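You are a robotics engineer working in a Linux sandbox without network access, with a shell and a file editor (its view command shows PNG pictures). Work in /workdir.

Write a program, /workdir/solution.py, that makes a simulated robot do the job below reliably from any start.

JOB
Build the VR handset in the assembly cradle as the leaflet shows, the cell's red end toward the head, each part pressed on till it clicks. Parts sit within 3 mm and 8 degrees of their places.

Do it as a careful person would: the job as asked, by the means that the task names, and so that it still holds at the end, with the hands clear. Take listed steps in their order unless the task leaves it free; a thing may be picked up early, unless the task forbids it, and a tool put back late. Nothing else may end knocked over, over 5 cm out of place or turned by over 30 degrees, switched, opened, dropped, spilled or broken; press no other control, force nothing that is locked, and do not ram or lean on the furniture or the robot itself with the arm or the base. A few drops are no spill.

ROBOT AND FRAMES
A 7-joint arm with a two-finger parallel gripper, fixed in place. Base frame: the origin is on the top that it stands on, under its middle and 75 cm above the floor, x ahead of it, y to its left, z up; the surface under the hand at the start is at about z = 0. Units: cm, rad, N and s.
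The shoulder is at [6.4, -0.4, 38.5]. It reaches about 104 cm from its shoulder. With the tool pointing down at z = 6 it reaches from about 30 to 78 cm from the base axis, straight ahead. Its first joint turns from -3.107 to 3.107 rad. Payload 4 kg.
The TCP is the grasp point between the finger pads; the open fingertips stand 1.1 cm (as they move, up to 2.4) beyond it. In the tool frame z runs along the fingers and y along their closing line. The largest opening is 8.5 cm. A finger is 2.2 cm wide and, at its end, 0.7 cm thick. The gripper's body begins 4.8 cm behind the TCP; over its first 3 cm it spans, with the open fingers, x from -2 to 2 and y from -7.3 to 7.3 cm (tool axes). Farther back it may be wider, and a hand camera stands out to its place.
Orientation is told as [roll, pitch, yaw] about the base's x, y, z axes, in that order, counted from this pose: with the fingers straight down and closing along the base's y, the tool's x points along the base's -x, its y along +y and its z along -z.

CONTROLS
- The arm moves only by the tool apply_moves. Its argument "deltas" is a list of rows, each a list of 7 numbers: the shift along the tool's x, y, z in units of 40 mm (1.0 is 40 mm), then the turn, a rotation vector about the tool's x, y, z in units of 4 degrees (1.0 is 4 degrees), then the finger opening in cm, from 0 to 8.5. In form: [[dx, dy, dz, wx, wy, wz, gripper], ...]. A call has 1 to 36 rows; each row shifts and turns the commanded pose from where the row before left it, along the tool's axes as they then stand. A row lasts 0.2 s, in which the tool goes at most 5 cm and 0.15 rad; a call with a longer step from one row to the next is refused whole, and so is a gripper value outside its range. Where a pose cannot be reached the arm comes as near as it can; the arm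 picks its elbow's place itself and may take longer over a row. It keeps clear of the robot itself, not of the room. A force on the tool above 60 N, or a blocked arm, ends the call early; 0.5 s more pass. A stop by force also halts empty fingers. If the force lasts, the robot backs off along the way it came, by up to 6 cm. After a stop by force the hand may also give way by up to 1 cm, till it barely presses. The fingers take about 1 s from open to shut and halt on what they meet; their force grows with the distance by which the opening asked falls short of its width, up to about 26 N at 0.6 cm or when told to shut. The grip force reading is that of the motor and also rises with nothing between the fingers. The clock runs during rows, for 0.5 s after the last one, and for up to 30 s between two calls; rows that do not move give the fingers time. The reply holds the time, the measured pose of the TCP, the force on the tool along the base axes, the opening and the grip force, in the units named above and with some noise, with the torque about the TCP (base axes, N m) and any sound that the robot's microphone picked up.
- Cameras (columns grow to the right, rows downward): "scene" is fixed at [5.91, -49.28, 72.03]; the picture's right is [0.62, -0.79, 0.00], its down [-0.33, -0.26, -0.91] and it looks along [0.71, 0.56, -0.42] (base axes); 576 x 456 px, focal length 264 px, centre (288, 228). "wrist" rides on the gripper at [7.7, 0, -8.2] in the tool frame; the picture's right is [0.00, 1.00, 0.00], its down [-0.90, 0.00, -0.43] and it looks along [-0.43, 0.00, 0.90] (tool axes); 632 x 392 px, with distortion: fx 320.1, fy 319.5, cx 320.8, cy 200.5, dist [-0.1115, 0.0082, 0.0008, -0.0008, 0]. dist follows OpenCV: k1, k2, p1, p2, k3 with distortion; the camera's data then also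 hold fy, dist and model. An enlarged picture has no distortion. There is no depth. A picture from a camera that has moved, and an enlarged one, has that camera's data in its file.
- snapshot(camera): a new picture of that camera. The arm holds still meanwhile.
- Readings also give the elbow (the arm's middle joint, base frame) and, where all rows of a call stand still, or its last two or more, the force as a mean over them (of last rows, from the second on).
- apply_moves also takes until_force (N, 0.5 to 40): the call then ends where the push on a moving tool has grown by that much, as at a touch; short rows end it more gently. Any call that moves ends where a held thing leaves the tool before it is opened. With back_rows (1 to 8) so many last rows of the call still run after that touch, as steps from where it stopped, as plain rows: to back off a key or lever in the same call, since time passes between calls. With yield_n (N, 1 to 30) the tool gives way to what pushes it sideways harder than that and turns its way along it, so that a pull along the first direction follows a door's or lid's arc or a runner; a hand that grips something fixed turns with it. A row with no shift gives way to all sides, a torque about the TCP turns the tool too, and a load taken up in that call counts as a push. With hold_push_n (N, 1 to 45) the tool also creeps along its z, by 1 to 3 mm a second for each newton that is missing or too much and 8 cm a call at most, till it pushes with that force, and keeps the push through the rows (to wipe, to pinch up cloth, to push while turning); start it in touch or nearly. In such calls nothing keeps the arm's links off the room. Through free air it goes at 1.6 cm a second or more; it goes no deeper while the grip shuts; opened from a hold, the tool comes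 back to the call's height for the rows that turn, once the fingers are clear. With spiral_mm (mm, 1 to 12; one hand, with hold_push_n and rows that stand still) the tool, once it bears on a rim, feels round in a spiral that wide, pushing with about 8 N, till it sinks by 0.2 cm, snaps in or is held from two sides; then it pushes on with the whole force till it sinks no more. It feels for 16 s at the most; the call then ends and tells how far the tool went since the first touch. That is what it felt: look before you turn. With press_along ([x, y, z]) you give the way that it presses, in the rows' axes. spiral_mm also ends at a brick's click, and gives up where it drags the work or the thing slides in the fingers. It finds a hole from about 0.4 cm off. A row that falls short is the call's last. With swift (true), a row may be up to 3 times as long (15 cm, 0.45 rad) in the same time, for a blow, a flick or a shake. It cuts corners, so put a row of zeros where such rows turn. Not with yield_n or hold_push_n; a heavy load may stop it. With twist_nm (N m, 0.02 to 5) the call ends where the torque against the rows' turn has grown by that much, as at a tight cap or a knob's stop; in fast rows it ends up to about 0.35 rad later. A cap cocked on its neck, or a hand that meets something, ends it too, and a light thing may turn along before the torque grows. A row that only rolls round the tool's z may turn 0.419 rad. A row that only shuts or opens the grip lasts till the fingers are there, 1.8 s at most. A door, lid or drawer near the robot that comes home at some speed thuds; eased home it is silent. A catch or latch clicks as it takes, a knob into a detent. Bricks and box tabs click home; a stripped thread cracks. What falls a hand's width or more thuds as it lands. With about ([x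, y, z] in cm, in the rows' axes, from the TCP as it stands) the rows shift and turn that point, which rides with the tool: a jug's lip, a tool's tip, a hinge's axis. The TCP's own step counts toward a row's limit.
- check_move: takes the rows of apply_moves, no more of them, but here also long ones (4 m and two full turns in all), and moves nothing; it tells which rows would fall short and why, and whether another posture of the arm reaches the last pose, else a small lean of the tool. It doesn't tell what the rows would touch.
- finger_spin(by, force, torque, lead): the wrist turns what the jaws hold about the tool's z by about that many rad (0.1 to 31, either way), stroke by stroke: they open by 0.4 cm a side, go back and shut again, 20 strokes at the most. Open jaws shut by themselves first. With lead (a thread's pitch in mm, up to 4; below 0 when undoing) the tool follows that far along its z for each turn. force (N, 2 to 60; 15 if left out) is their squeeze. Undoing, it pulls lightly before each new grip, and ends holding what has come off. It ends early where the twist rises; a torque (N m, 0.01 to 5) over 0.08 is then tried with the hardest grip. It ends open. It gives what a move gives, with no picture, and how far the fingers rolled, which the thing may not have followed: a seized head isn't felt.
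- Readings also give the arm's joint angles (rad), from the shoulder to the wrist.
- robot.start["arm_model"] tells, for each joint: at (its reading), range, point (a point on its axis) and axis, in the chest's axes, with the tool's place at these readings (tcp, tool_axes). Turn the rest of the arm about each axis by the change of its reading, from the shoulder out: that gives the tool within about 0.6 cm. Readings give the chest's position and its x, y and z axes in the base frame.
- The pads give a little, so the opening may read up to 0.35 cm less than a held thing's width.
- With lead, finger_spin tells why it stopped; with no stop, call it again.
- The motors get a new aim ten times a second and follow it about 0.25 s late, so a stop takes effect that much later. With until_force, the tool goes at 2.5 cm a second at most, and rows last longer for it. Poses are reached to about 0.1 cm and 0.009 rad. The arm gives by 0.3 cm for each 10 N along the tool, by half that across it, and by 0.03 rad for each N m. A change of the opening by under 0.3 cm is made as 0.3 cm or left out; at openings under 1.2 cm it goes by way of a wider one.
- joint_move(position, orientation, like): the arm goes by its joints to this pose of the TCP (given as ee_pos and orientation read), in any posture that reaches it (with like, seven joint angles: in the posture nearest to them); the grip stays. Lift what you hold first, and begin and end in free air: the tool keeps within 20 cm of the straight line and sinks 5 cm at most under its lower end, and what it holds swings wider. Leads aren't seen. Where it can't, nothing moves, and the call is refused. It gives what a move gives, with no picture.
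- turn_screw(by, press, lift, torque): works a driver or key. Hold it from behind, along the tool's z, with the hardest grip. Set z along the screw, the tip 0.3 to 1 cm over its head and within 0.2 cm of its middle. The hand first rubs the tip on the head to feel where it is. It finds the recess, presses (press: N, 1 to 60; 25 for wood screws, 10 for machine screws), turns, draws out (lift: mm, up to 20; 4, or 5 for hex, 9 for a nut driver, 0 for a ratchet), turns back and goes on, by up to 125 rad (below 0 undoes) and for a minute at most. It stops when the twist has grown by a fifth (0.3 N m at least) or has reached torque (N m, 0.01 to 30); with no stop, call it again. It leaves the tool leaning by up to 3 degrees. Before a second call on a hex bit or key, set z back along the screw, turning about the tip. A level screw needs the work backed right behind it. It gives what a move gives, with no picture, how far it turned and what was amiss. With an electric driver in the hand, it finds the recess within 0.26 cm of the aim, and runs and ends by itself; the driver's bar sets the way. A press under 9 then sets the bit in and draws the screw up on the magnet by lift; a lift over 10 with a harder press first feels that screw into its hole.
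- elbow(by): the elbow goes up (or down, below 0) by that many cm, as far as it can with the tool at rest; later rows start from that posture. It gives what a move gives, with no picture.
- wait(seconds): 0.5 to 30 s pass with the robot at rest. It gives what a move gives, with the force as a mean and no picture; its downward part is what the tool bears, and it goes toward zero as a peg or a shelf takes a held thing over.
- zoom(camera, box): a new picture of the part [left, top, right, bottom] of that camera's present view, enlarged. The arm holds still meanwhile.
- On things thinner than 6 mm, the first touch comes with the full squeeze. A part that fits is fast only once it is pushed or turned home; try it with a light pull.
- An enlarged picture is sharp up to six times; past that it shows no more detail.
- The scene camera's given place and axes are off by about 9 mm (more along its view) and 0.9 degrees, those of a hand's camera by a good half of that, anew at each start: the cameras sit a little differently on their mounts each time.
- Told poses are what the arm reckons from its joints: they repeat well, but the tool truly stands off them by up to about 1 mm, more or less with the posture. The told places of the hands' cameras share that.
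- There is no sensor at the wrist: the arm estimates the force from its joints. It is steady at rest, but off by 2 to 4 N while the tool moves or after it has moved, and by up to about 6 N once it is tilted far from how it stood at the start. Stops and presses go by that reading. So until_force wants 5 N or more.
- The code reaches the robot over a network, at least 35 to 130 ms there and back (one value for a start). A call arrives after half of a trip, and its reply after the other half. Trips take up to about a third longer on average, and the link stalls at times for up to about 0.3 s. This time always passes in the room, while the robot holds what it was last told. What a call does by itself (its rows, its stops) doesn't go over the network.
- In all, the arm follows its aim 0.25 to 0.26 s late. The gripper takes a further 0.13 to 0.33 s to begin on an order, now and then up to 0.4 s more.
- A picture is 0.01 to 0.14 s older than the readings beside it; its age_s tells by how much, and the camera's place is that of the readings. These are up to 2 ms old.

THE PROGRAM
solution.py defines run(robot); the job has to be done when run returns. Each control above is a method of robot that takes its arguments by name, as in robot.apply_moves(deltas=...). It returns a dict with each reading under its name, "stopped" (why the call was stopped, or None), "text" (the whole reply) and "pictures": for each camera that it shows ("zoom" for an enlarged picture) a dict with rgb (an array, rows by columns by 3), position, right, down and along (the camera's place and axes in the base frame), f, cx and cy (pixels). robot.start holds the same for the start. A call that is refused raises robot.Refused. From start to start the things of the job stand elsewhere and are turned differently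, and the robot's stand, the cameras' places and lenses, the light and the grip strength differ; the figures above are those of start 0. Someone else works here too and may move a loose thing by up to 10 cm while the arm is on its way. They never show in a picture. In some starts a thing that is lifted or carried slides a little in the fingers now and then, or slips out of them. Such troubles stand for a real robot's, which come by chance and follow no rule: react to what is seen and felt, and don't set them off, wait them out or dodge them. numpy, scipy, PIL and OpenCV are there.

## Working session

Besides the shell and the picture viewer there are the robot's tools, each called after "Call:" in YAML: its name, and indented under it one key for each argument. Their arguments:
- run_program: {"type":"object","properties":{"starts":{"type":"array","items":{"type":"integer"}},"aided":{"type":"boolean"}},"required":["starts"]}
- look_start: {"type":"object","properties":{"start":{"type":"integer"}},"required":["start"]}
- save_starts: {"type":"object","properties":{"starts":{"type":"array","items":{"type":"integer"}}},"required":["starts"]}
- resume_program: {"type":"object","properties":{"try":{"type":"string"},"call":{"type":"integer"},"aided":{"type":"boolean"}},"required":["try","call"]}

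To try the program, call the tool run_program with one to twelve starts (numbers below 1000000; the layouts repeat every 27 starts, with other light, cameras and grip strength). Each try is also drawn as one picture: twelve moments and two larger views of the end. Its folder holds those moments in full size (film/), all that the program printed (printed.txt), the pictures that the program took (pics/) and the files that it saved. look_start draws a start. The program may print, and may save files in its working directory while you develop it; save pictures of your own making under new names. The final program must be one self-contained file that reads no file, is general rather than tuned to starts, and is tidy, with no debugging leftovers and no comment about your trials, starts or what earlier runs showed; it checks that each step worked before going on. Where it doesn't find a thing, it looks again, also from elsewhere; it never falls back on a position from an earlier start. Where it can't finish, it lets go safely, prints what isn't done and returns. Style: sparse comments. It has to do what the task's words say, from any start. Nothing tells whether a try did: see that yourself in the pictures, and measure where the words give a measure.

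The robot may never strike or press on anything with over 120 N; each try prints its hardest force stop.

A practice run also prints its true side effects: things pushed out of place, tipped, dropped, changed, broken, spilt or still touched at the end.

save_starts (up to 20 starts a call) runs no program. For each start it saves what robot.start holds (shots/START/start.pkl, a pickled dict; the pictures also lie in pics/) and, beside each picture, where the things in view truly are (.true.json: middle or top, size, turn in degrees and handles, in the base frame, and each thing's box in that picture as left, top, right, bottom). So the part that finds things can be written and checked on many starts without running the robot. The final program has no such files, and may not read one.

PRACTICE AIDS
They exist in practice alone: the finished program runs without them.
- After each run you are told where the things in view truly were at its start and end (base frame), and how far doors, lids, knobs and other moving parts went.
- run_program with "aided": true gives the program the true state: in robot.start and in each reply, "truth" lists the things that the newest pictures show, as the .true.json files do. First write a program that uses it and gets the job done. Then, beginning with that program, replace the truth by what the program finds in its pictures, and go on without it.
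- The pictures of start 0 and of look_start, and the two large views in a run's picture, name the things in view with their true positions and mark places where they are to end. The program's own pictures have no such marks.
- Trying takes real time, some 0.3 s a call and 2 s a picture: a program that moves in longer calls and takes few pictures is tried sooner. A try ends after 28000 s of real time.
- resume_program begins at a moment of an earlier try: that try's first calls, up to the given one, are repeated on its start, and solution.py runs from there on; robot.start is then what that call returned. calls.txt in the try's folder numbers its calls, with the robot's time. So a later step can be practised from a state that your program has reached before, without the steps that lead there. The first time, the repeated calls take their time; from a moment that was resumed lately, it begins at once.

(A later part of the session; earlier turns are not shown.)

```bash
cd /workdir && ls -la . src dev && wc -l src/*
```

```text
.:
total 80
drwxr-xr-x 10 agent agent  4096 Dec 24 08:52 .
drwxr-xr-x 22 root  root   4096 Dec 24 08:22 ..
drwxr-xr-x  2 agent agent  4096 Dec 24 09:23 __pycache__
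drwxr-xr-x  2 agent agent  4096 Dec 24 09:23 dev
drwxr-xr-x  2 agent agent  4096 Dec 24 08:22 pics
drwxr-xr-x 28 agent agent  4096 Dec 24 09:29 runs
drwxr-xr-x 30 agent agent  4096 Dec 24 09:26 shots
-rw-r--r--  1 agent agent 34513 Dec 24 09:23 solution.py
drwxr-xr-x  2 agent agent  4096 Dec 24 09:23 src
drwxr-xr-x  3 agent agent  4096 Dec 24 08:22 start0
drwxr-xr-x  2 agent agent  4096 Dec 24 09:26 view

dev:
total 108
drwxr-xr-x  2 agent agent 4096 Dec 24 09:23 .
drwxr-xr-x 10 agent agent 4096 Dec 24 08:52 ..
-rw-r--r--  1 agent agent  256 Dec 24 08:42 E.npy
-rw-r--r--  1 agent agent 5228 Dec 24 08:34 base.py
-rwxr-xr-x  1 agent agent  134 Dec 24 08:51 build.sh
-rw-r--r--  1 agent agent 1469 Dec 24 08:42 cal0.py
-rw-r--r--  1 agent agent  749 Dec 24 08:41 data.py
-rw-r--r--  1 agent agent 8881 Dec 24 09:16 fit.pkl
-rw-r--r--  1 agent agent 2125 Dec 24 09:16 fit2.py
-rw-r--r--  1 agent agent 3083 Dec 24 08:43 fitm.py
-rw-r--r--  1 agent agent 1110 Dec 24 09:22 lib.py
-rw-r--r--  1 agent agent  745 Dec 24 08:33 mont.py
-rw-r--r--  1 agent agent  797 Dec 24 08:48 obst.py
-rw-r--r--  1 agent agent 2188 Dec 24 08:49 obst2.py
-rw-r--r--  1 agent agent 1432 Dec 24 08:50 obst3.py
-rw-r--r--  1 agent agent 1125 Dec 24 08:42 ortho.py
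-rw-r--r--  1 agent agent 5594 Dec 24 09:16 pm.py
-rw-r--r--  1 agent agent  663 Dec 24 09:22 t1.py
-rw-r--r--  1 agent agent  701 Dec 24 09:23 t2.py
-rw-r--r--  1 agent agent 3181 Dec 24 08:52 x1.py
-rw-r--r--  1 agent agent 3461 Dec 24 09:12 x2.py
-rw-r--r--  1 agent agent 1946 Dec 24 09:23 x3.py
-rw-r--r--  1 agent agent 2650 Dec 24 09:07 x_common.py

src:
total 48
drwxr-xr-x  2 agent agent 4096 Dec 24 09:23 .
drwxr-xr-x 10 agent agent 4096 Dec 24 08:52 ..
-rw-r--r--  1 agent agent 6041 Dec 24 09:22 a_geom.py
-rw-r--r--  1 agent agent 5661 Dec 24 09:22 b_models.py
-rw-r--r--  1 agent agent 5966 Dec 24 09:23 c_view.py
-rw-r--r--  1 agent agent 7615 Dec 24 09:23 d_arm.py
-rw-r--r--  1 agent agent 4634 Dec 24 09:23 e_search.py
  169 src/a_geom.py
  104 src/b_models.py
  132 src/c_view.py
  167 src/d_arm.py
   84 src/e_search.py
  656 total
```

```bash
cd /workdir && cat src/a_geom.py src/b_models.py
```

```text
"""Builds the VR handset in its cradle, guided by edge models fitted to hand camera pictures."""
import functools
import math
from math import pi

import cv2
import numpy as np
from scipy import fft
from scipy.spatial import ConvexHull
from scipy.spatial.transform import Rotation


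# ---------------------------------------------------------------- poses (4x4, cm)

def pose(at=(0, 0, 0), turn=(0, 0, 0)):
    T = np.eye(4)
    T[:3, :3] = cv2.Rodrigues(np.array(turn, float))[0]
    T[:3, 3] = at
    return T


def flat(x=0.0, y=0.0, z=0.0, yaw=0.0):
    return pose((x, y, z), (0, 0, yaw))


def inv(T):
    out = np.eye(4)
    out[:3, :3] = T[:3, :3].T
    out[:3, 3] = -T[:3, :3].T @ T[:3, 3]
    return out


def apply(T, points):
    return np.asarray(points, float) @ T[:3, :3].T + T[:3, 3]


def rotvec(T):
    return Rotation.from_matrix(T[:3, :3]).as_rotvec()


def twist(T):
    return np.r_[T[:3, 3], rotvec(T)]


def heading(T):
    return math.atan2(T[1, 0], T[0, 0])


def tilt(T):
    return math.acos(np.clip(T[2, 2], -1, 1))


def wrap(angle):
    return (angle + pi) % (2 * pi) - pi


def norm(v):
    return np.linalg.norm(v, axis=-1)


def unit(v):
    return v / np.maximum(norm(v), 1e-9)[..., None]


# ---------------------------------------------------------------- shapes

def rect(x0, x1, y0, y1, z, radii=0.0):
    points = []
    corners = [(x1, y1, -1, -1), (x0, y1, 1, -1), (x0, y0, 1, 1), (x1, y0, -1, 1)]
    for k, ((x, y, sx, sy), r) in enumerate(zip(corners, np.broadcast_to(radii, 4))):
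        for a in (k + np.linspace(0, 1, 4 if r else 1)) * pi / 2:
            points.append((x + r * (sx + math.cos(a)), y + r * (sy + math.sin(a)), z))
    return np.array(points)


def square(half, z, x=0.0, y=0.0, radius=0.0):
    return rect(x - half, x + half, y - half, y + half, z, radius)


def circle(r, z, x=0.0, y=0.0, n=24):
    a = np.arange(n) * 2 * pi / n
    return np.c_[x + r * np.cos(a), y + r * np.sin(a), np.full(n, float(z))]


def prism(ring, z):
    return np.vstack([ring, np.c_[ring[:, :2], np.full(len(ring), z)]])


def box(x0, x1, y0, y1, z0, z1):
    return prism(rect(x0, x1, y0, y1, z0), z1)


class Solid:
    """A convex piece of a thing. With edges=False it only hides and obstructs."""

    def __init__(self, colour, *rings, edges=True):
        self.colour = colour
        self.points = np.vstack(rings)
        self.hull = ConvexHull(self.points)
        self.planes = np.unique(self.hull.equations.round(5), axis=0)
        self.edges = edges

    def creases(self):
        normals = self.hull.equations[:, :3]
        for f, (corners, others) in enumerate(zip(self.hull.simplices, self.hull.neighbors)):
            for k, g in enumerate(others):
                if f < g and normals[f] @ normals[g] < 0.9999:
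                    a, b = self.points[np.delete(corners, k)]
                    yield a, b, normals[f], normals[g]


class Model:
    """Convex pieces and drawn loops, sampled into edge points and coloured skin points."""

    def __init__(self, solids, loops=(), step=0.2):
        self.solids = solids
        self.planes = np.vstack([s.planes for s in solids]).astype(np.float32)
        self.firsts = np.cumsum([0] + [len(s.planes) for s in solids[:-1]])
        corners = np.vstack([s.points for s in solids])
        self.corners = corners[ConvexHull(corners).vertices]
        self.centre = (corners.min(0) + corners.max(0)) / 2
        self.radius = norm(corners - self.centre).max()
        self._sample_edges(loops, step)
        self._sample_skin(step)

    def _sample_edges(self, loops, step):
        up = np.array([0.0, 0.0, 1.0])
        segments = [c for s in self.solids if s.edges for c in s.creases()]
        segments += [(a, b, up, -up) for loop in loops for a, b in zip(loop, np.roll(loop, -1, 0))]
        rows = []
        for a, b, left, right in segments:
            n = int(norm(b - a) / step + 0.7)
            rows += [np.r_[a + (b - a) * (k + 0.5) / n, unit(b - a), left, right] for k in range(n)]
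        self.points, self.tangents, self.left, self.right = np.split(np.reshape(rows, (-1, 12)), 4, axis=1)
        self.sharp = (self.left * self.right).sum(1) < 0.84

    def _sample_skin(self, step):
        rng = np.random.default_rng(0)
        by_colour = {}
        for s in self.solids:
            tri = s.points[s.hull.simplices]
            area = norm(np.cross(tri[:, 1] - tri[:, 0], tri[:, 2] - tri[:, 0])) / 2
            n = min(int(area.sum() / (1.6 * step) ** 2) + 1, 1500)
            faces = np.searchsorted(np.cumsum(area), (np.arange(n) + 0.5) / n * area.sum())
            points = (tri[faces] * rng.dirichlet([1, 1, 1], n)[:, :, None]).sum(1)
            by_colour.setdefault(s.colour, []).append(points[self.distance(points) > -0.003])
        self.skin = {colour: rng.permutation(np.vstack(points))[:150] for colour, points in by_colour.items() if colour}

    def distance(self, points):
        """A lower bound of each point's distance from the model; negative inside."""
        d = np.float32(points) @ self.planes[:, :3].T + self.planes[:, 3]
        return np.maximum.reduceat(d, self.firsts, axis=1).min(1)

    def hides(self, eye, points, grow=-0.004):
        """Which of the points lie behind the model as seen from the eye (model frame)."""
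        start = self.planes[:, :3] @ np.float32(eye) + self.planes[:, 3] - np.float32(grow)
        rate = np.float32(points - eye) @ self.planes[:, :3].T
        rate[rate == 0] = 1e-9
        t = -start / rate
        enter = np.maximum.reduceat(np.where(rate < 0, t, 0), self.firsts, axis=1)
        leave = np.minimum.reduceat(np.where(rate > 0, t, 1), self.firsts, axis=1)
        return (np.maximum(enter, 0) < np.minimum(leave, 1)).any(1)

    def outline(self, eye):
        """Indices of the edge points that show from the eye."""
        sight = self.points - eye
        rim = (self.left * sight).sum(1) * (self.right * sight).sum(1) < 0
        ids = np.flatnonzero(self.sharp | rim)
        return ids[~self.hides(eye, self.points[ids])]


# ---------------------------------------------------------------- the things of the job
# A part's origin is under its middle; once fitted, its x points from the head to the handle's end.

def cradle_shape():
    plate = [rect(-9.15 + d, 9.15 - d, -4.5 + d, 4.5 - d, z, 0.2)
             for d, z in ((0, 0.15), (0, 0.41), (0.03, 0.51), (0.1, 0.58), (0.2, 0.6))]
    solids = [Solid("slate", *plate), Solid("slate", box(-11.33, 11.33, -1.2, 1.2, 0, 0.28))]
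    stop = np.vstack([box(0, 0.74, -0.7, 0.7, 0.6, 1.19), rect(0.3, 0.74, -0.7, 0.7, 1.61)])
    for s in (1, -1):
        for x, y, yaw in ((7.61 * s, 0, (1 - s) * pi / 2), (-4.65, 2.96 * s, s * pi / 2), (6.34, 1.86 * s, s * pi / 2)):
            solids.append(Solid("orange", apply(flat(x, y, 0, yaw), stop)))
    return solids, []


def shell_shape():
    head, handle = rect(-7.55, -1.75, -2.9, 2.9, 0, 0.58), rect(-1.75, 7.55, -1.8, 1.8, 0, (0.62, 0, 0, 0.62))
    solids = [Solid("shade", prism(ring, 0.35), edges=False) for ring in (head, handle)]
    walls = [(-7.54, -7.2, -2.5, 2.5), (-2.1, -1.76, -2.5, 2.5), (-2, -1.35, -1.7, 1.7), (7.15, 7.54, -1.4, 1.4)]
    foot = np.vstack([head, handle[5:], handle[:5]])
    plus = [apply(flat(-0.7, 0, 0.38, k * pi / 2), [(0.07, -0.07, 0), (0.4, -0.07, 0), (0.4, 0.07, 0)]) for k in range(4)]
    loops = [foot, foot + (0, 0, 1.7), square(2.54, 1.7, -4.65, 0, 0.2), rect(-1.34, 7.135, -1.44, 1.44, 1.7, 0.2),
             np.vstack(plus), rect(5.9, 6.7, -0.07, 0.07, 0.38)]
    for s in (1, -1):
        walls += [(-7.15, -2.15, 2.55 * s, 2.89 * s), (-2, 7.15, 1.45 * s, 1.79 * s)]
        solids += [Solid("shade", prism(circle(0.355, 0.3, x, 1.6 * s, 12), 1.2)) for x in (-6.36, -2.95)]
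        solids.append(Solid("shade", box(2.75 + 2.57 * s, 2.75 + 2.82 * s, -0.4, 0.4, 0.3, 1.9), edges=False))
        loops += [rect(x - 0.305, x + 0.305, 0.87 * s, 1.045 * s, 1.68) for x in (1.15, 4.35)]
    return solids + [Solid("pale", box(*wall, 0, 1.69), edges=False) for wall in walls], loops


def board_shape():
    solids = [Solid("green", prism(square(2.14, 0), 0.16)), Solid("black", box(-1, -0.2, 1.3, 1.9, 0.16, 0.26))]
    solids += [Solid("black", apply(flat(-1, 0, 0, k * pi / 2), box(0.85, 1, -1, 1, 0.16, 0.46)), edges=False)
               for k in range(4)]
    loops = [square(half, z, -1) for half in (0.845, 1.0) for z in (0.16, 0.46)]
    loops += [rect(x - 0.08, x + 0.08, -1.81, -1.47, 0.26) for x in (-1.02, -0.72, -0.42, -0.12)]
    for s in (1, -1):
        solids.append(Solid("black", prism(square(0.59, 0.16, 1.1, s), 0.565)))
        solids.append(Solid("pale", prism(square(0.353, 0.565, 1.1, s), 1.13), square(0.2, 1.32, 1.1, s)))
        loops += [circle(0.217, 0.16, -1.72, 1.61 * s, 10)] + [square(0.11, 0.165, x, s / 2) for x in (-1.5, -1, -0.5)]
    return solids, loops


def module_shape():
    solids = [Solid("metal", prism(square(0.8, 0), 1.12)),
              Solid("black", prism(square(0.63, 1.1), 1.13), edges=False),
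              Solid("black", prism(circle(0.366, 1.12, n=12), 1.75)),
              Solid("black", prism(circle(0.205, 1.75, n=12), 2.21), circle(0.1, 2.39, n=12))]
    panel = [(0.81, y, z) for y, z in ((-0.505, 0.21), (0.505, 0.21), (0.505, 0.98), (-0.505, 0.98))]
    return solids, [square(0.63, 1.13)] + [apply(flat(yaw=k * pi / 2), panel) for k in range(4)]


def key_shape():
    return [Solid("teal", square(0.635, 0), square(0.651, 1.78), square(0.53, 1.9))], []


def plate_shape():
    solids = [Solid("pale", prism(square(2.9, 0.4, radius=0.52), 1.8)),
              Solid("shade", prism(square(2.45, 0), 0.4), edges=False)]
    holes = [circle(0.612, 1.805, -1, 0, 12)] + [square(0.736, 1.805, 1.1, s, 0.08) for s in (1, -1)]
    return solids + [Solid("hole", prism(hole, 1.7), edges=False) for hole in holes], holes


def cap_shape():
    rings = [circle(r, z) for r, z in ((0.77, 0.69), (0.86, 0.73), (0.905, 0.82), (0.905, 1.36), (0.85, 1.49),
                                       (0.7, 1.56))]
    return [Solid("black", prism(circle(0.55, 0), 0.75)), Solid("black", *rings)], []


def cell_shape():
    lying = pose((0, 0, 0.7), (0, pi / 2, 0))
    pieces = (("metal", 0.25, -2.5, -2.325), ("red", 0.68, -2.325, -1.085), ("black", 0.68, -1.085, 2.5))
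    return [Solid(colour, apply(lying, prism(circle(r, a), b))) for colour, r, a, b in pieces], []


def cover_shape():
    solids = [Solid("pale", prism(rect(-4.6, 4.6, -1.79, 1.79, 0.4, (0.6, 0, 0, 0.6)), 1.47)),
              Solid("shade", box(-4.15, 4.15, -1.35, 1.35, 0, 0.4), edges=False)]
    stripes = [rect(x - 0.094, x + 0.094, -1.695, 1.695, 1.53) for x in (2.215, 2.715, 3.215)]
    return solids + [Solid("stripe", prism(stripe, 1.45), edges=False) for stripe in stripes], stripes


def rest_shape():
    pieces = [(-6.5, 6.5, -3, 3, 0, 0.3), (-5.1, -2.3, -1.4, 1.4, 0.3, 1.5), (2.2, 5, 0.7, 1, 0.3, 1),
              (2.2, 5, -1, -0.7, 0.3, 1)]
    return [Solid("wood", box(*piece)) for piece in pieces], []


def leaflet_shape():
    sheet = Solid("paper", rect(-21, 21, -5.95, -5.65, 0.05), rect(-21, 21, 1.8, 2.1, 28.45))
    return [sheet, Solid(None, rect(-21, 21, -5.6, 5.9, 0), rect(-20, 20, 1, 1.1, 24), edges=False)], []


def binders_shape():
    return [Solid("blue", box(-1.1, 1.1, -11.1, 11.1, 0.8, 17.6)),
            Solid(None, box(1.2, 26, -11, 11, 0.8, 17.5), edges=False),
            Solid("wood", box(-3.2, 25.2, -9, 9, 0, 0.8)),
            Solid("wood", box(-3, -1.3, 5.6, 7.6, 0.8, 5)), Solid("wood", box(-3, -1.3, -7.6, -5.6, 0.8, 5))], []


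def stand_shape():
    return [Solid("grey", prism(circle(12.5, 11, n=48), 12)), Solid(None, prism(circle(4, 0), 11), edges=False)], []
```

```bash
cd /workdir && cat src/c_view.py src/d_arm.py
```

```text
# ---------------------------------------------------------------- pictures

def sample(image, uv):
    uv = np.float32(uv)
    return cv2.remap(image, uv[..., 0], uv[..., 1], cv2.INTER_LINEAR, borderMode=cv2.BORDER_REPLICATE)


class View:
    """An undistorted picture of the hand camera, with the tool's pose when it was taken."""

    def __init__(self, picture, tool, mount, zoom=1.0):
        self.rgb = np.float32(picture["rgb"])
        self.size = np.array(self.rgb.shape[1::-1])
        self.told_f = picture["f"]
        self.middle = np.array([picture["cx"], picture["cy"]]) - 0.5
        self.tool = tool
        self.smooth = cv2.GaussianBlur(self.rgb, (0, 0), 0.8)
        self.blockers = []
        self.remount(mount, zoom)

    def remount(self, mount, zoom):
        self.camera = self.tool @ mount
        self.eye = self.camera[:3, 3]
        self.f = self.told_f * zoom

    def pixels(self, in_camera):
        return in_camera[..., :2] / np.maximum(in_camera[..., 2:], 0.1) * self.f + self.middle

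    def project(self, points):
        return self.pixels(apply(inv(self.camera), points))

    def onto(self, uv, z):
        """Where the sight lines through these pixels meet the height z."""
        xy = (np.asarray(uv, float) - self.middle) / self.f
        rays = xy @ self.camera[:3, :2].T + self.camera[:3, 2]
        return self.eye + rays * ((z - self.eye[2]) / np.minimum(rays[..., 2:], -1e-3))

    def inside(self, uv, margin=2):
        return ((uv > margin) & (uv < self.size - 1 - margin)).all(-1)

    def blocked(self, points, others=()):
        hidden = np.zeros(len(points), bool)
        for model, T, grow in [*self.blockers, *others]:
            back = inv(T)
            hidden |= model.hides(apply(back, self.eye), apply(back, points), grow)
        return hidden

    def expected(self, model, T, others=(), most=700):
        """The visible edge points of a model: in its own frame, in pixels, and their normals."""
        to_camera = inv(self.camera) @ T
        ids = model.outline(inv(to_camera)[:3, 3])
        ids = ids[self.inside(self.pixels(apply(to_camera, model.points[ids])))]
        ids = ids[~self.blocked(apply(T, model.points[ids]), others)]
        if len(ids) > most:
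            ids = ids[np.linspace(0, len(ids) - 1, most).astype(int)]
        points = model.points[ids]
        placed = apply(to_camera, points)
        uv = self.pixels(placed)
        along = self.pixels(apply(to_camera, points + 0.01 * model.tangents[ids])) - uv
        keep = norm(along) * placed[:, 2] / self.f > 0.0025
        return points[keep], uv[keep], unit(along[keep])[:, ::-1] * (1, -1)

    def edges_near(self, uv, normals, reach):
        """For each point, the offset along its normal to the likeliest edge, and that edge's strength."""
        half = int(reach) + 3
        offsets = np.arange(-half, half + 1.0)
        line = uv[:, None] + offsets[:, None] * normals[:, None]
        side = (normals[:, ::-1] * (1, -1))[:, None]
        profile = sum(sample(self.smooth, line + k * side) for k in (-2, 0, 2)) / 3
        slope = norm(profile[:, 2:] - profile[:, :-2])
        before, here, after = slope[:, :-2], slope[:, 1:-1], slope[:, 2:]
        ratio = here / (4 + 0.06 * profile[:, 2:-2].mean(2))
        strength = ratio ** 2 / (1 + ratio ** 2) * ((here >= before) & (here > after))
        best = (strength * ratio ** 0.25 * np.exp(-(offsets[2:-2] / reach) ** 2)).argmax(1)
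        at = np.arange(len(uv)), best
        bend = np.maximum(2 * here[at] - before[at] - after[at], 1e-6)
        return offsets[2:-2][best] + np.clip((after[at] - before[at]) / (2 * bend), -0.5, 0.5), strength[at]

    def match(self, model, T, reach, others=()):
        """Pairs the model's visible edge points with picture edges at most `reach` cm away."""
        points, uv, normals = self.expected(model, T, others)
        if len(points) < 8:
            return None
        pixels = max(1.5, reach * self.f / norm(T[:3, 3] - self.eye))
        offsets, strength = self.edges_near(uv, normals, pixels)
        return Match(self, points, uv + offsets[:, None] * normals, normals, strength, pixels)


class Match:
    def __init__(self, view, points, found, normals, strength, reach):
        self.view, self.points, self.found, self.normals, self.strength = view, points, found, normals, strength
        self.scale = max(0.7, reach / 2.5)

    def misses(self, to_camera, zoom=1.0):
        uv = self.view.pixels(apply(to_camera, self.points) * (zoom, zoom, 1))
        return ((uv - self.found) * self.normals).sum(1) / self.scale


def robust_fit(misses, strength, x, spread):
    """Gauss-Newton steps on edge misses, with x drawn toward zero as its spread says."""
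    for _ in range(3):
        r = misses(x)
        J = np.array([(misses(x + 1e-5 * e) - r) / 1e-5 for e in np.eye(len(x))]).T
        w = 0.4 * (strength / (1 + r * r)) ** 2
        prior = 1 / np.square(spread)
        x = x - np.linalg.solve(J.T @ (J * w[:, None]) + np.diag(prior), J.T @ (w * r) + prior * x)
    return x


def refine(views, model, start, spread, reaches=(0.25, 0.15, 0.08, 0.05, 0.03), others=(), axes=np.eye(4)):
    """Fits a model's pose to the pictures. Returns it with the share of its edges that were found."""
    pivot = axes.copy()
    pivot[:3, 3] = apply(start, model.centre)
    rest = inv(pivot) @ start

    def moved(x):
        return pivot @ pose(x[:3], x[3:]) @ rest

    def misses(x):
        T = moved(x)
        return np.concatenate([m.misses(inv(m.view.camera) @ T) for m in matches])

    x = np.zeros(6)
    for reach in reaches:
        matches = [m for m in (view.match(model, moved(x), reach, others) for view in views) if m]
        if not matches:
            return start, 0.0
        strength = np.concatenate([m.strength for m in matches])
        x = robust_fit(misses, strength, x, spread)
    return moved(x), float(np.mean(np.minimum(1.5 * strength, 1) / (1 + misses(x) ** 4)))


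# ---------------------------------------------------------------- the robot

FLIP = np.diag([-1.0, 1.0, -1.0, 1.0])
OPEN = 8.5


def down(x=0.0, y=0.0, z=0.0, yaw=0.0):
    return flat(x, y, z, yaw) @ FLIP


def raised(T, height):
    return flat(z=height) @ T


def fingertip(width):
    """How far the fingertips stand beyond the TCP at this opening."""
    return math.sqrt(5.71 ** 2 - (width / 2 - 0.58) ** 2) - 3.284


def finger_solids(width):
    y, z = width / 2, fingertip(width)
    outlines = [(1.1, [(y, z), (y + 0.75, z), (y + 1.4, z - 1.5), (y + 1.4, z - 3.75), (y, z - 3.75)]),
                (1.4, [(y + 0.2, z - 3.7), (y + 1.6, z - 3.2), (y + 3.1, z - 4.7), (y + 3.1, z - 5.7), (y + 0.2, z - 5)]),
                (2.0, [(y + 0.2, z - 4.1), (y + 1.3, z - 4.1), (y + 3.1, z - 5.7), (7, -8), (7, -9.3), (0.7, -9.3),
                       (0.7, -7.5)])]
    return [Solid(None, [(x, side * a, b) for a, b in outline for x in (-half, half)], edges=False)
            for half, outline in outlines for side in (1, -1)]


@functools.cache
def finger_model(width):
    return Model(finger_solids(width), step=0.8)


@functools.cache
def hand_model(width):
    body = [prism(circle(4.6, -8, n=12), -31), box(-3.8, 3.8, -4, 4, -8, -6.3), box(4, 10.8, -1.7, 1.7, -13, -7),
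            box(0, 9.5, -4.8, 4.8, -18, -12.8), box(-6.5, -3, -2.5, 2.5, -12, -8.5)]
    return Model(finger_solids(width) + [Solid(None, piece, edges=False) for piece in body], step=0.8)


class Arm:
    """Sends rows, and keeps count of the commanded pose from which they start."""

    def __init__(self, robot):
        self.robot = robot
        self.links = {key: np.array(value, float) for key, value in robot.start["arm_model"].items()}
        self.chest = np.array(robot.start["chest position"])
        self.axis = (self.links["point"][0] + self.chest)[:2]
        self.grip = OPEN
        self.read(robot.start)
        self.aim = self.tool

    def read(self, reply):
        self.tool = pose(reply["ee_pos"], Rotation.from_euler("xyz", reply["orientation"]).as_rotvec()) @ FLIP
        self.joints = np.array(reply["joint angles"])
        self.force = np.array(reply["wrist_force"])
        self.width = reply["gripper_width"]
        self.reply = reply

    def polar(self, T):
        """Reach, bearing, height, the hand's spin against the bearing, and its lean."""
        x, y = T[:2, 3] - self.axis
        bearing = math.atan2(y, x)
        upright = T @ FLIP
        lean = unit(np.cross((0, 0, 1), upright[:3, 2])) * tilt(upright)
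        spin = wrap(heading(pose(turn=-lean) @ upright) - bearing - pi)
        return np.r_[math.hypot(x, y), bearing, T[2, 3], spin, apply(flat(yaw=-bearing), lean)[:2]]

    def cartesian(self, polar):
        reach, bearing, z, spin, *lean = polar
        return flat(*self.axis, z, bearing) @ pose((reach, 0, 0), (*lean, 0)) @ down(yaw=spin + pi)

    def way(self, start, goal, step=4.0):
        """Poses from start to goal, round the base and within the wrist's range."""
        a, b = self.polar(start), self.polar(goal)
        if start is self.aim and a[3] * self.joints[6] < -4:
            a[3] += math.copysign(2 * pi, self.joints[6])
        d = b - a
        length = norm((d[0], d[1] * max(a[0], b[0]), d[2]))
        turn = abs(d[1] + d[3]) + norm(d[4:]) + abs(d[1]) * max(norm(a[4:]), norm(b[4:]))
        n = math.ceil(max(length / step, turn / 0.135, 0.5))
        return [self.cartesian(a + d * k / n) for k in range(1, n + 1)]

    def send(self, poses, **options):
        """Follows the poses, one a row. Tells whether the arm got through all of them."""
        for first in range(0, len(poses), 36):
            chunk = poses[first:first + 36]
            steps = [twist(inv(a) @ b) for a, b in zip([self.aim] + chunk, chunk)]
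            rows = [[*(s[:3] / 4).tolist(), *(np.degrees(s[3:]) / 4).tolist(), float(self.grip)] for s in steps]
            self.read(self.robot.apply_moves(deltas=rows, **options))
            if self.reply["stopped"] or "out of reach" in self.reply["text"]:
                self.aim = self.tool
                return False
            self.aim = chunk[-1]
        return True

    def go(self, *goals, step=4.0, **options):
        """Moves through free air and comes to rest."""
        poses = [T for a, b in zip((self.aim, *goals), goals) for T in self.way(a, b, step)]
        arrived = self.send(poses + poses[-1:], **options)
        error = twist(inv(self.aim) @ self.tool)
        slack = np.repeat((0.06, 0.006), 3)
        error -= 0.8 * np.clip(error, -slack, slack)
        self.aim = self.aim @ pose(error[:3], error[3:])
        return arrived

        self.grip = min(opening, OPEN)
        self.send([self.aim])


class Camera:
    """The hand camera, whose true place on its mount is worked out from pictures of the cradle."""

    def __init__(self, arm):
        self.arm = arm
        self.lens = arm.robot.snapshot(camera="wrist")["pictures"]["wrist"]
        self.size = np.array(self.lens["rgb"].shape[1::-1])
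        axes = np.column_stack([self.lens[axis] for axis in ("right", "down", "along")])
        self.told = inv(arm.tool) @ pose(self.lens["position"], Rotation.from_matrix(axes).as_rotvec())
        self.mount, self.zoom = self.told, 1.0

    def pixels(self, tool, points):
        seen = apply(inv(tool @ self.mount), points)
        xy = np.clip(seen[:, :2] / np.maximum(seen[:, 2:], 1), -1.3, 1.3)
        r2 = (xy ** 2).sum(1, keepdims=True)
        k1, k2 = self.lens["dist"][:2]
        return xy * (1 + k1 * r2 + k2 * r2 * r2) * self.lens["f"] + (self.lens["cx"], self.lens["cy"])

    def shoot(self, points=None):
        """A picture enlarged to these points, or of the whole view."""
        low, high = np.zeros(2), self.size
        if points is not None:
            uv = np.clip(self.pixels(self.arm.tool, points), 0, self.size)
            span = self.size * np.clip(((np.ptp(uv, axis=0) + 12) / self.size).max(), 1 / 6, 1)
            low = np.clip((uv.min(0) + uv.max(0) - span) / 2, 0, self.size - span)
            high = low + span
        picture = self.arm.robot.zoom(camera="wrist", box=[int(v) for v in (*low, *high)])["pictures"]["zoom"]
        view = View(picture, self.arm.tool, self.mount, self.zoom)
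        view.blockers.append((finger_model(round(self.arm.width, 1)), self.arm.tool, 0.08))
        return view

    def calibrate(self, views, model, start):
        """Fits the mount and the lens together with the pose of a thing seen from several sides."""
        def unpack(x):
            return self.told @ pose(x[:3], x[3:6]), 1 + x[6], start @ flat(*x[7:])

        def misses(x):
            mount, zoom, T = unpack(x)
            return np.concatenate([m.misses(inv(m.view.tool @ mount) @ T, zoom / self.zoom) for m in matches])

        x = np.zeros(11)
        spread = [0.5] * 3 + [0.01] * 3 + [0.005, 2, 2, 0.01, 0.1]
        loose = [refine([view], model, start, [1.5, 1.5, 0.7, 0.01, 0.01, 0.05], (1, 0.7, 0.4, 0.25, 0.15, 0.08))[0]
                 for view in views]
        for reach in (0.1, 0.1, 0.06, 0.04, 0.03):
            matches = [m for m in (view.match(model, T, reach) for view, T in zip(views, loose)) if m]
            for softness in (100, 10, 3, 1) if not x.any() else (1,):
                x = robust_fit(lambda y: misses(y) / softness, np.concatenate([m.strength for m in matches]), x, spread)
            self.mount, self.zoom, T = unpack(x)
            loose = [T] * len(views)
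            for view in views:
                view.remount(self.mount, self.zoom)
        return T
```

```bash
cd /workdir && cat src/e_search.py dev/lib.py dev/x_common.py dev/x3.py dev/build.sh
```

```text
# ---------------------------------------------------------------- finding things

def ramp(x, zero, one):
    return np.clip((x - zero) / (one - zero), 0, 1)


def likeness(colour, rgb, desk):
    """How well these pixels pass for the named colour, judged against the desk's."""
    r, g, b = np.moveaxis(np.log((rgb + 6) / (desk + 6)), -1, 0)
    if colour == "orange":
        return ramp(r - b, 0.2, 0.6) * ramp(r - g, 0.12, 0.3)
    return np.ones_like(r)


class Ground:
    """A patch of the desk redrawn from above, over which outlines are slid."""

    def __init__(self, view, frame, half, others=()):
        self.view = view
        native = view.f / norm(frame[:3, 3] - view.eye)
        self.scale = min(native, 14)
        self.extent = 2 * np.array(half, float)
        self.frame = frame @ flat(-half[0], -half[1], 1.2 - frame[2, 3])
        source = cv2.GaussianBlur(view.rgb, (0, 0), 0.6 * native / self.scale)
        self.rgb = sample(source, view.project(self.grid(self.scale)))
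        coarse = self.grid(2)
        seen = view.inside(view.project(coarse)) & ~view.blocked(coarse.reshape(-1, 3), others).reshape(coarse.shape[:2])
        self.seen = cv2.resize(np.float32(seen), self.rgb.shape[1::-1]) > 0.8
        shades = np.log(self.rgb + 25)
        slope = (cv2.Sobel(shades, -1, 1, 0) + 1j * cv2.Sobel(shades, -1, 0, 1)) / 8
        power = (abs(slope) ** 2).mean(2)
        edges = (slope ** 2).mean(2) / (power + 0.014 ** 2) * (0.4 + 0.6 * power / (power + 0.05 ** 2)) * self.seen
        self.edges = np.float32(np.dstack([edges.real, edges.imag, abs(edges)]))

    def cells(self, scale):
        return np.ceil(self.extent * scale).astype(int)

    def grid(self, scale):
        x, y = np.meshgrid(*[(np.arange(n) + 0.5) / n * e for n, e in zip(self.cells(scale), self.extent)])
        return apply(self.frame, np.dstack([x, y, 0 * x]))

    def search(self, model, stances, turns, desk, most=4):
        """The likeliest poses of the model, among these stances turned about the vertical."""
        cells = self.cells(min(np.clip(15 / model.radius, 2.5, 9), self.scale))
        scale = cells / self.extent
        field = cv2.GaussianBlur(cv2.resize(self.edges, cells, interpolation=cv2.INTER_AREA), (0, 0), 0.8)
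        field = (field[..., 0] + 1j * field[..., 1]) / (field[..., 2] + 0.35 * scale[0] / self.scale)
        shape = [fft.next_fast_len(int(n + model.radius * scale[0])) for n in field.shape]
        spectrum = fft.fft2(np.complex64(field), shape)
        eye = apply(inv(self.frame), self.view.eye)
        fine = np.array(self.rgb.shape[1::-1]) / self.extent

        def cast(points):
            return eye[:2] + (points - eye)[:, :2] * eye[2] / (eye[2] - points[:, 2:]) - self.extent / 2

        found = []
        for stance, turn in zip(stances, turns):
            for yaw in np.linspace(0, turn, int(turn * model.radius * scale[0] / 1.9) + 1, endpoint=False):
                T = flat(*self.extent / 2, -1.2, yaw) @ stance
                own_eye = apply(inv(T), eye)
                ids = model.outline(own_eye)
                at = cast(apply(T, model.points[ids]))
                along = (cast(apply(T, model.points[ids] + 0.01 * model.tangents[ids])) - at) @ (100, 100j)
                stamp = np.zeros(shape, np.complex64)
                np.add.at(stamp, tuple((np.rint(at * scale).astype(int)[:, ::-1] % shape).T), -along ** 2)
                fit = fft.ifft2(spectrum * fft.fft2(stamp).conj()).real[:cells[1], :cells[0]] / (abs(along) ** 2).sum()
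                rows, columns = np.nonzero((fit > 0.1) & (fit == cv2.dilate(fit, np.ones((5, 5)))))
                if not len(rows):
                    continue
                best = np.argsort(-fit[rows, columns])[:150]
                places, score = (np.c_[columns, rows][best] + 0.5) / scale, fit[rows, columns][best]
                for colour, skin in model.skin.items():
                    skin = skin[~model.hides(own_eye, skin)]
                    if len(skin) > 3:
                        rgb = sample(self.rgb, (places[:, None] + cast(apply(T, skin))) * fine - 0.5)
                        score = score * (0.15 + 0.85 * ramp(likeness(colour, rgb, desk).mean(1), 0, 0.6))
                found += [(score[k], flat(*places[k], -1.2, yaw) @ stance) for k in np.argsort(-score)[:most]]
        kept = []
        for score, T in sorted(found, key=lambda item: -item[0]):
            if len(kept) < most and all(norm(apply(T, model.corners) - apply(K, model.corners)).max() > 1.5 for _, K in kept):
                kept.append((score, T))
        return [(score, self.frame @ T) for score, T in kept]
import glob, pickle, time, sys, json
for f in sorted(glob.glob('/workdir/src/[a-z]_*.py')): exec(compile(open(f).read(), f, 'exec'))
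np.set_printoptions(suppress=True, precision=2, linewidth=170)
NOM = pose((7.66, 0, -8.18), (0, -math.asin(0.4295), 0)) @ flat(yaw=pi / 2)
def mont(ims,out,cols,w=632,names=None,h=None):
    h=h or int(w*392/632); o=[]
    for i,im in enumerate(ims):
        im=np.uint8(np.clip(im,0,255)); s=min(w/im.shape[1],h/im.shape[0]); im=cv2.resize(im,None,fx=s,fy=s,interpolation=cv2.INTER_AREA if s<1 else cv2.INTER_CUBIC)[:h,:w]
        c=np.zeros((h,w,3),np.uint8); c[:im.shape[0],:im.shape[1]]=im[:,:,::-1]
        cv2.putText(c,str(names[i] if names is not None else i),(3,14),0,.5,(0,255,255),1); o.append(c)
    while len(o)%cols:o.append(o[0]*0)
    cv2.imwrite(out,np.vstack([np.hstack(o[i:i+cols]) for i in range(0,len(o),cols)]))
def overlay(v,items,im=None,col=(255,0,255)):
    im=v.rgb.astype(np.uint8).copy() if im is None else im
    for m,T in items:
        for u in v.expected(m,T)[1]: cv2.circle(im,tuple((u*16).astype(int)),10,col,-1,cv2.LINE_AA,4)
    return im


import pickle
np.set_printoptions(suppress=True, precision=3, linewidth=160)
NOM = pose((7.66, 0, -8.18), (0, -math.asin(0.4295), 0)) @ flat(yaw=pi / 2)
MOUNT1 = NOM @ pose((0.4625, 0.2958, 0.2704), (-0.0038, -0.0017, -0.0075))
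M = {n: Model(*globals()[n + "_shape"](), 0.12 if n in ("key", "cap", "module") else 0.2)
     for n in "cradle shell board module key plate cap cell cover".split()}
d2r = math.radians
P1 = dict(cradle=flat(50.131, 13.391, 0, d2r(-.06)), shell=flat(78.10, 16.86, 0, d2r(23.3)), board=flat(50.168, 5.547, 0, d2r(43.4)),
          key=flat(41.459, -2.272, 0, d2r(15.4)), key2=flat(34, -5.1, 0, d2r(19)), plate=flat(52.368, -5.787, 0, d2r(24.2)),
          cap=flat(53.794, 20.278), cell=flat(41.437, 4.985, 0, d2r(-30.7)), cover=flat(70.942, -3.81, 0, d2r(160)),
          module=flat(18.066, 23.937, 0, d2r(174.7)))
LOG = []
def shoot(arm, points, tag, margin=8):
    w = dict(f=320.1, cx=320.8, cy=200.5, dist=[-.1115, .0082])
    q = apply(inv(arm.tool @ MOUNT1), points); xy = q[:, :2] / q[:, 2:]; r2 = (xy ** 2).sum(1, keepdims=True)
    uv = xy * (1 + w["dist"][0] * r2 + w["dist"][1] * r2 * r2) * w["f"] + (w["cx"], w["cy"])
    lo, hi = uv.min(0) - margin, uv.max(0) + margin
    half = np.array([632, 392]) / 2 * max(((hi - lo) / (632, 392)).max(), 1 / 6)
    lo, hi = np.maximum((lo + hi) / 2 - half, 0), np.minimum((lo + hi) / 2 + half, (632, 392))
    r = arm.robot.zoom(camera="wrist", box=[int(v) for v in (*lo, *hi)])
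    LOG.append(dict(tag=tag, pic=r["pictures"]["zoom"], tool=arm.tool, width=arm.width, truth=r.get("truth")))
    v = View(r["pictures"]["zoom"], arm.tool, MOUNT1)
    v.blockers = [(finger_model(round(arm.width, 1)), arm.tool, 0.1)]
    v.truth = r.get("truth")
    return v
def say(arm, tag):
    r = arm.reply
    extra = {k: v for k, v in r.items() if k not in ("text", "time", "ee_pos", "orientation", "wrist_force", "torque", "gripper_width", "gripper_force", "joint angles", "elbow", "truth", "pictures", "chest position", "chest axes", "joints allow a turn about the tool's z of") and v}
    print(f"{r['time']:.1f} {tag}: p {r['ee_pos']} aimz {arm.aim[2,3]:.2f} F {r['wrist_force']} w {r['gripper_width']} gf {r['gripper_force']}", str(extra)[:150] if extra else "")
def truth_of(v, word):
    return [(t["centre"], t["yaw"], t["tilt"], t["foot_top_z"]) for t in v.truth or [] if word in t["name"]]
def jump(arm, T):
    p = arm.polar(T)
    arm.read(arm.robot.joint_move(position=T[:3, 3].tolist(), orientation=Rotation.from_matrix((T @ FLIP)[:3, :3]).as_euler("xyz").tolist(), like=[p[1] * -1 * np.sign(arm.links["axis"][0][2]) * -1, .6, 0, 1.6, 0, .9, p[3]]))
    arm.aim = T

def run(robot):
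    arm = Arm(robot); cam = Camera(arm)
    zoom = robot.zoom
    tag = [""]
    def logged(**kw):
        r = zoom(**kw)
        LOG.append(dict(tag=tag[0], pic=r["pictures"]["zoom"], tool=arm.tool, width=arm.width, truth=r.get("truth"), joints=arm.joints))
        return r
    robot.zoom = logged
    m = Model(*cradle_shape(), .3)
    arm.send([raised(arm.aim, h) for h in np.linspace(0, 45 - arm.tool[2, 3], 7)[1:]])
    C = None
    for b in (15, -35, 65):
        arm.go(arm.cartesian((46, d2r(b), 44, 0, 0, -0.25)))
        tag[0] = "first"
        v = cam.shoot()
        for sc, T in Ground(v, flat(6, 0, 0, d2r(b)) @ flat(42), (26, 40)).search(m, [np.eye(4)], [2 * pi], np.full(3, 150.), 1):
            tag[0] = "cradle far"
            v = cam.shoot(apply(T, m.corners * 1.3))
            sc2, T = Ground(v, T, (14, 8)).search(m, [np.eye(4)], [2 * pi], np.full(3, 150.), 1)[0]
            T, sup = refine([v], m, T, [1, 1, .7, .01, .01, .1], (.6, .4, .25, .15, .08))
            print(b, round(sc, 2), round(sc2, 2), T[:3, 3], round(sup, 2), end="; ")
            if sup > .5 and sc2 > .15: C = flat(*T[:2, 3], 0, heading(T))
        if C is not None: break
    def station(x, y, z, yaw):
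        p = arm.polar(C @ down(x, y, z, yaw)); p[0] = np.clip(p[0], 32, 58); p[3] = np.clip(p[3], -2.4, 2.4)
        if not arm.go(arm.cartesian(p)): print("SHORT", arm.reply["text"][:200])
    for x, y in ((-27, 8), (-27, -14), (0, -14), (25, -14), (25, 8), (0, 8)):
        station(x, y - 10, 42, pi / 2)
        tag[0] = f"patch {x} {y}"
        cam.shoot(apply(C, rect(x - 19, x + 19, y - 14, y + 14, 0)))
        if y > 0:
            tag[0] = "wide"; cam.shoot()
    for x, y, z, yaw in ((0, -3, 14, pi / 2), (3, -1, 13, .9 * pi), (-4, -2, 9, .25 * pi)):
        station(x, y, z, yaw); tag[0] = "cal"
        cam.shoot(apply(C, m.corners))
    print(arm.joints)
    pickle.dump((LOG, C, cam.told), open("log.pkl", "wb"))
#!/bin/bash
# build.sh [extra files...] : a-d sources + extras
cd /workdir; cat "$@" > solution.py; python3 -m py_compile solution.py
```

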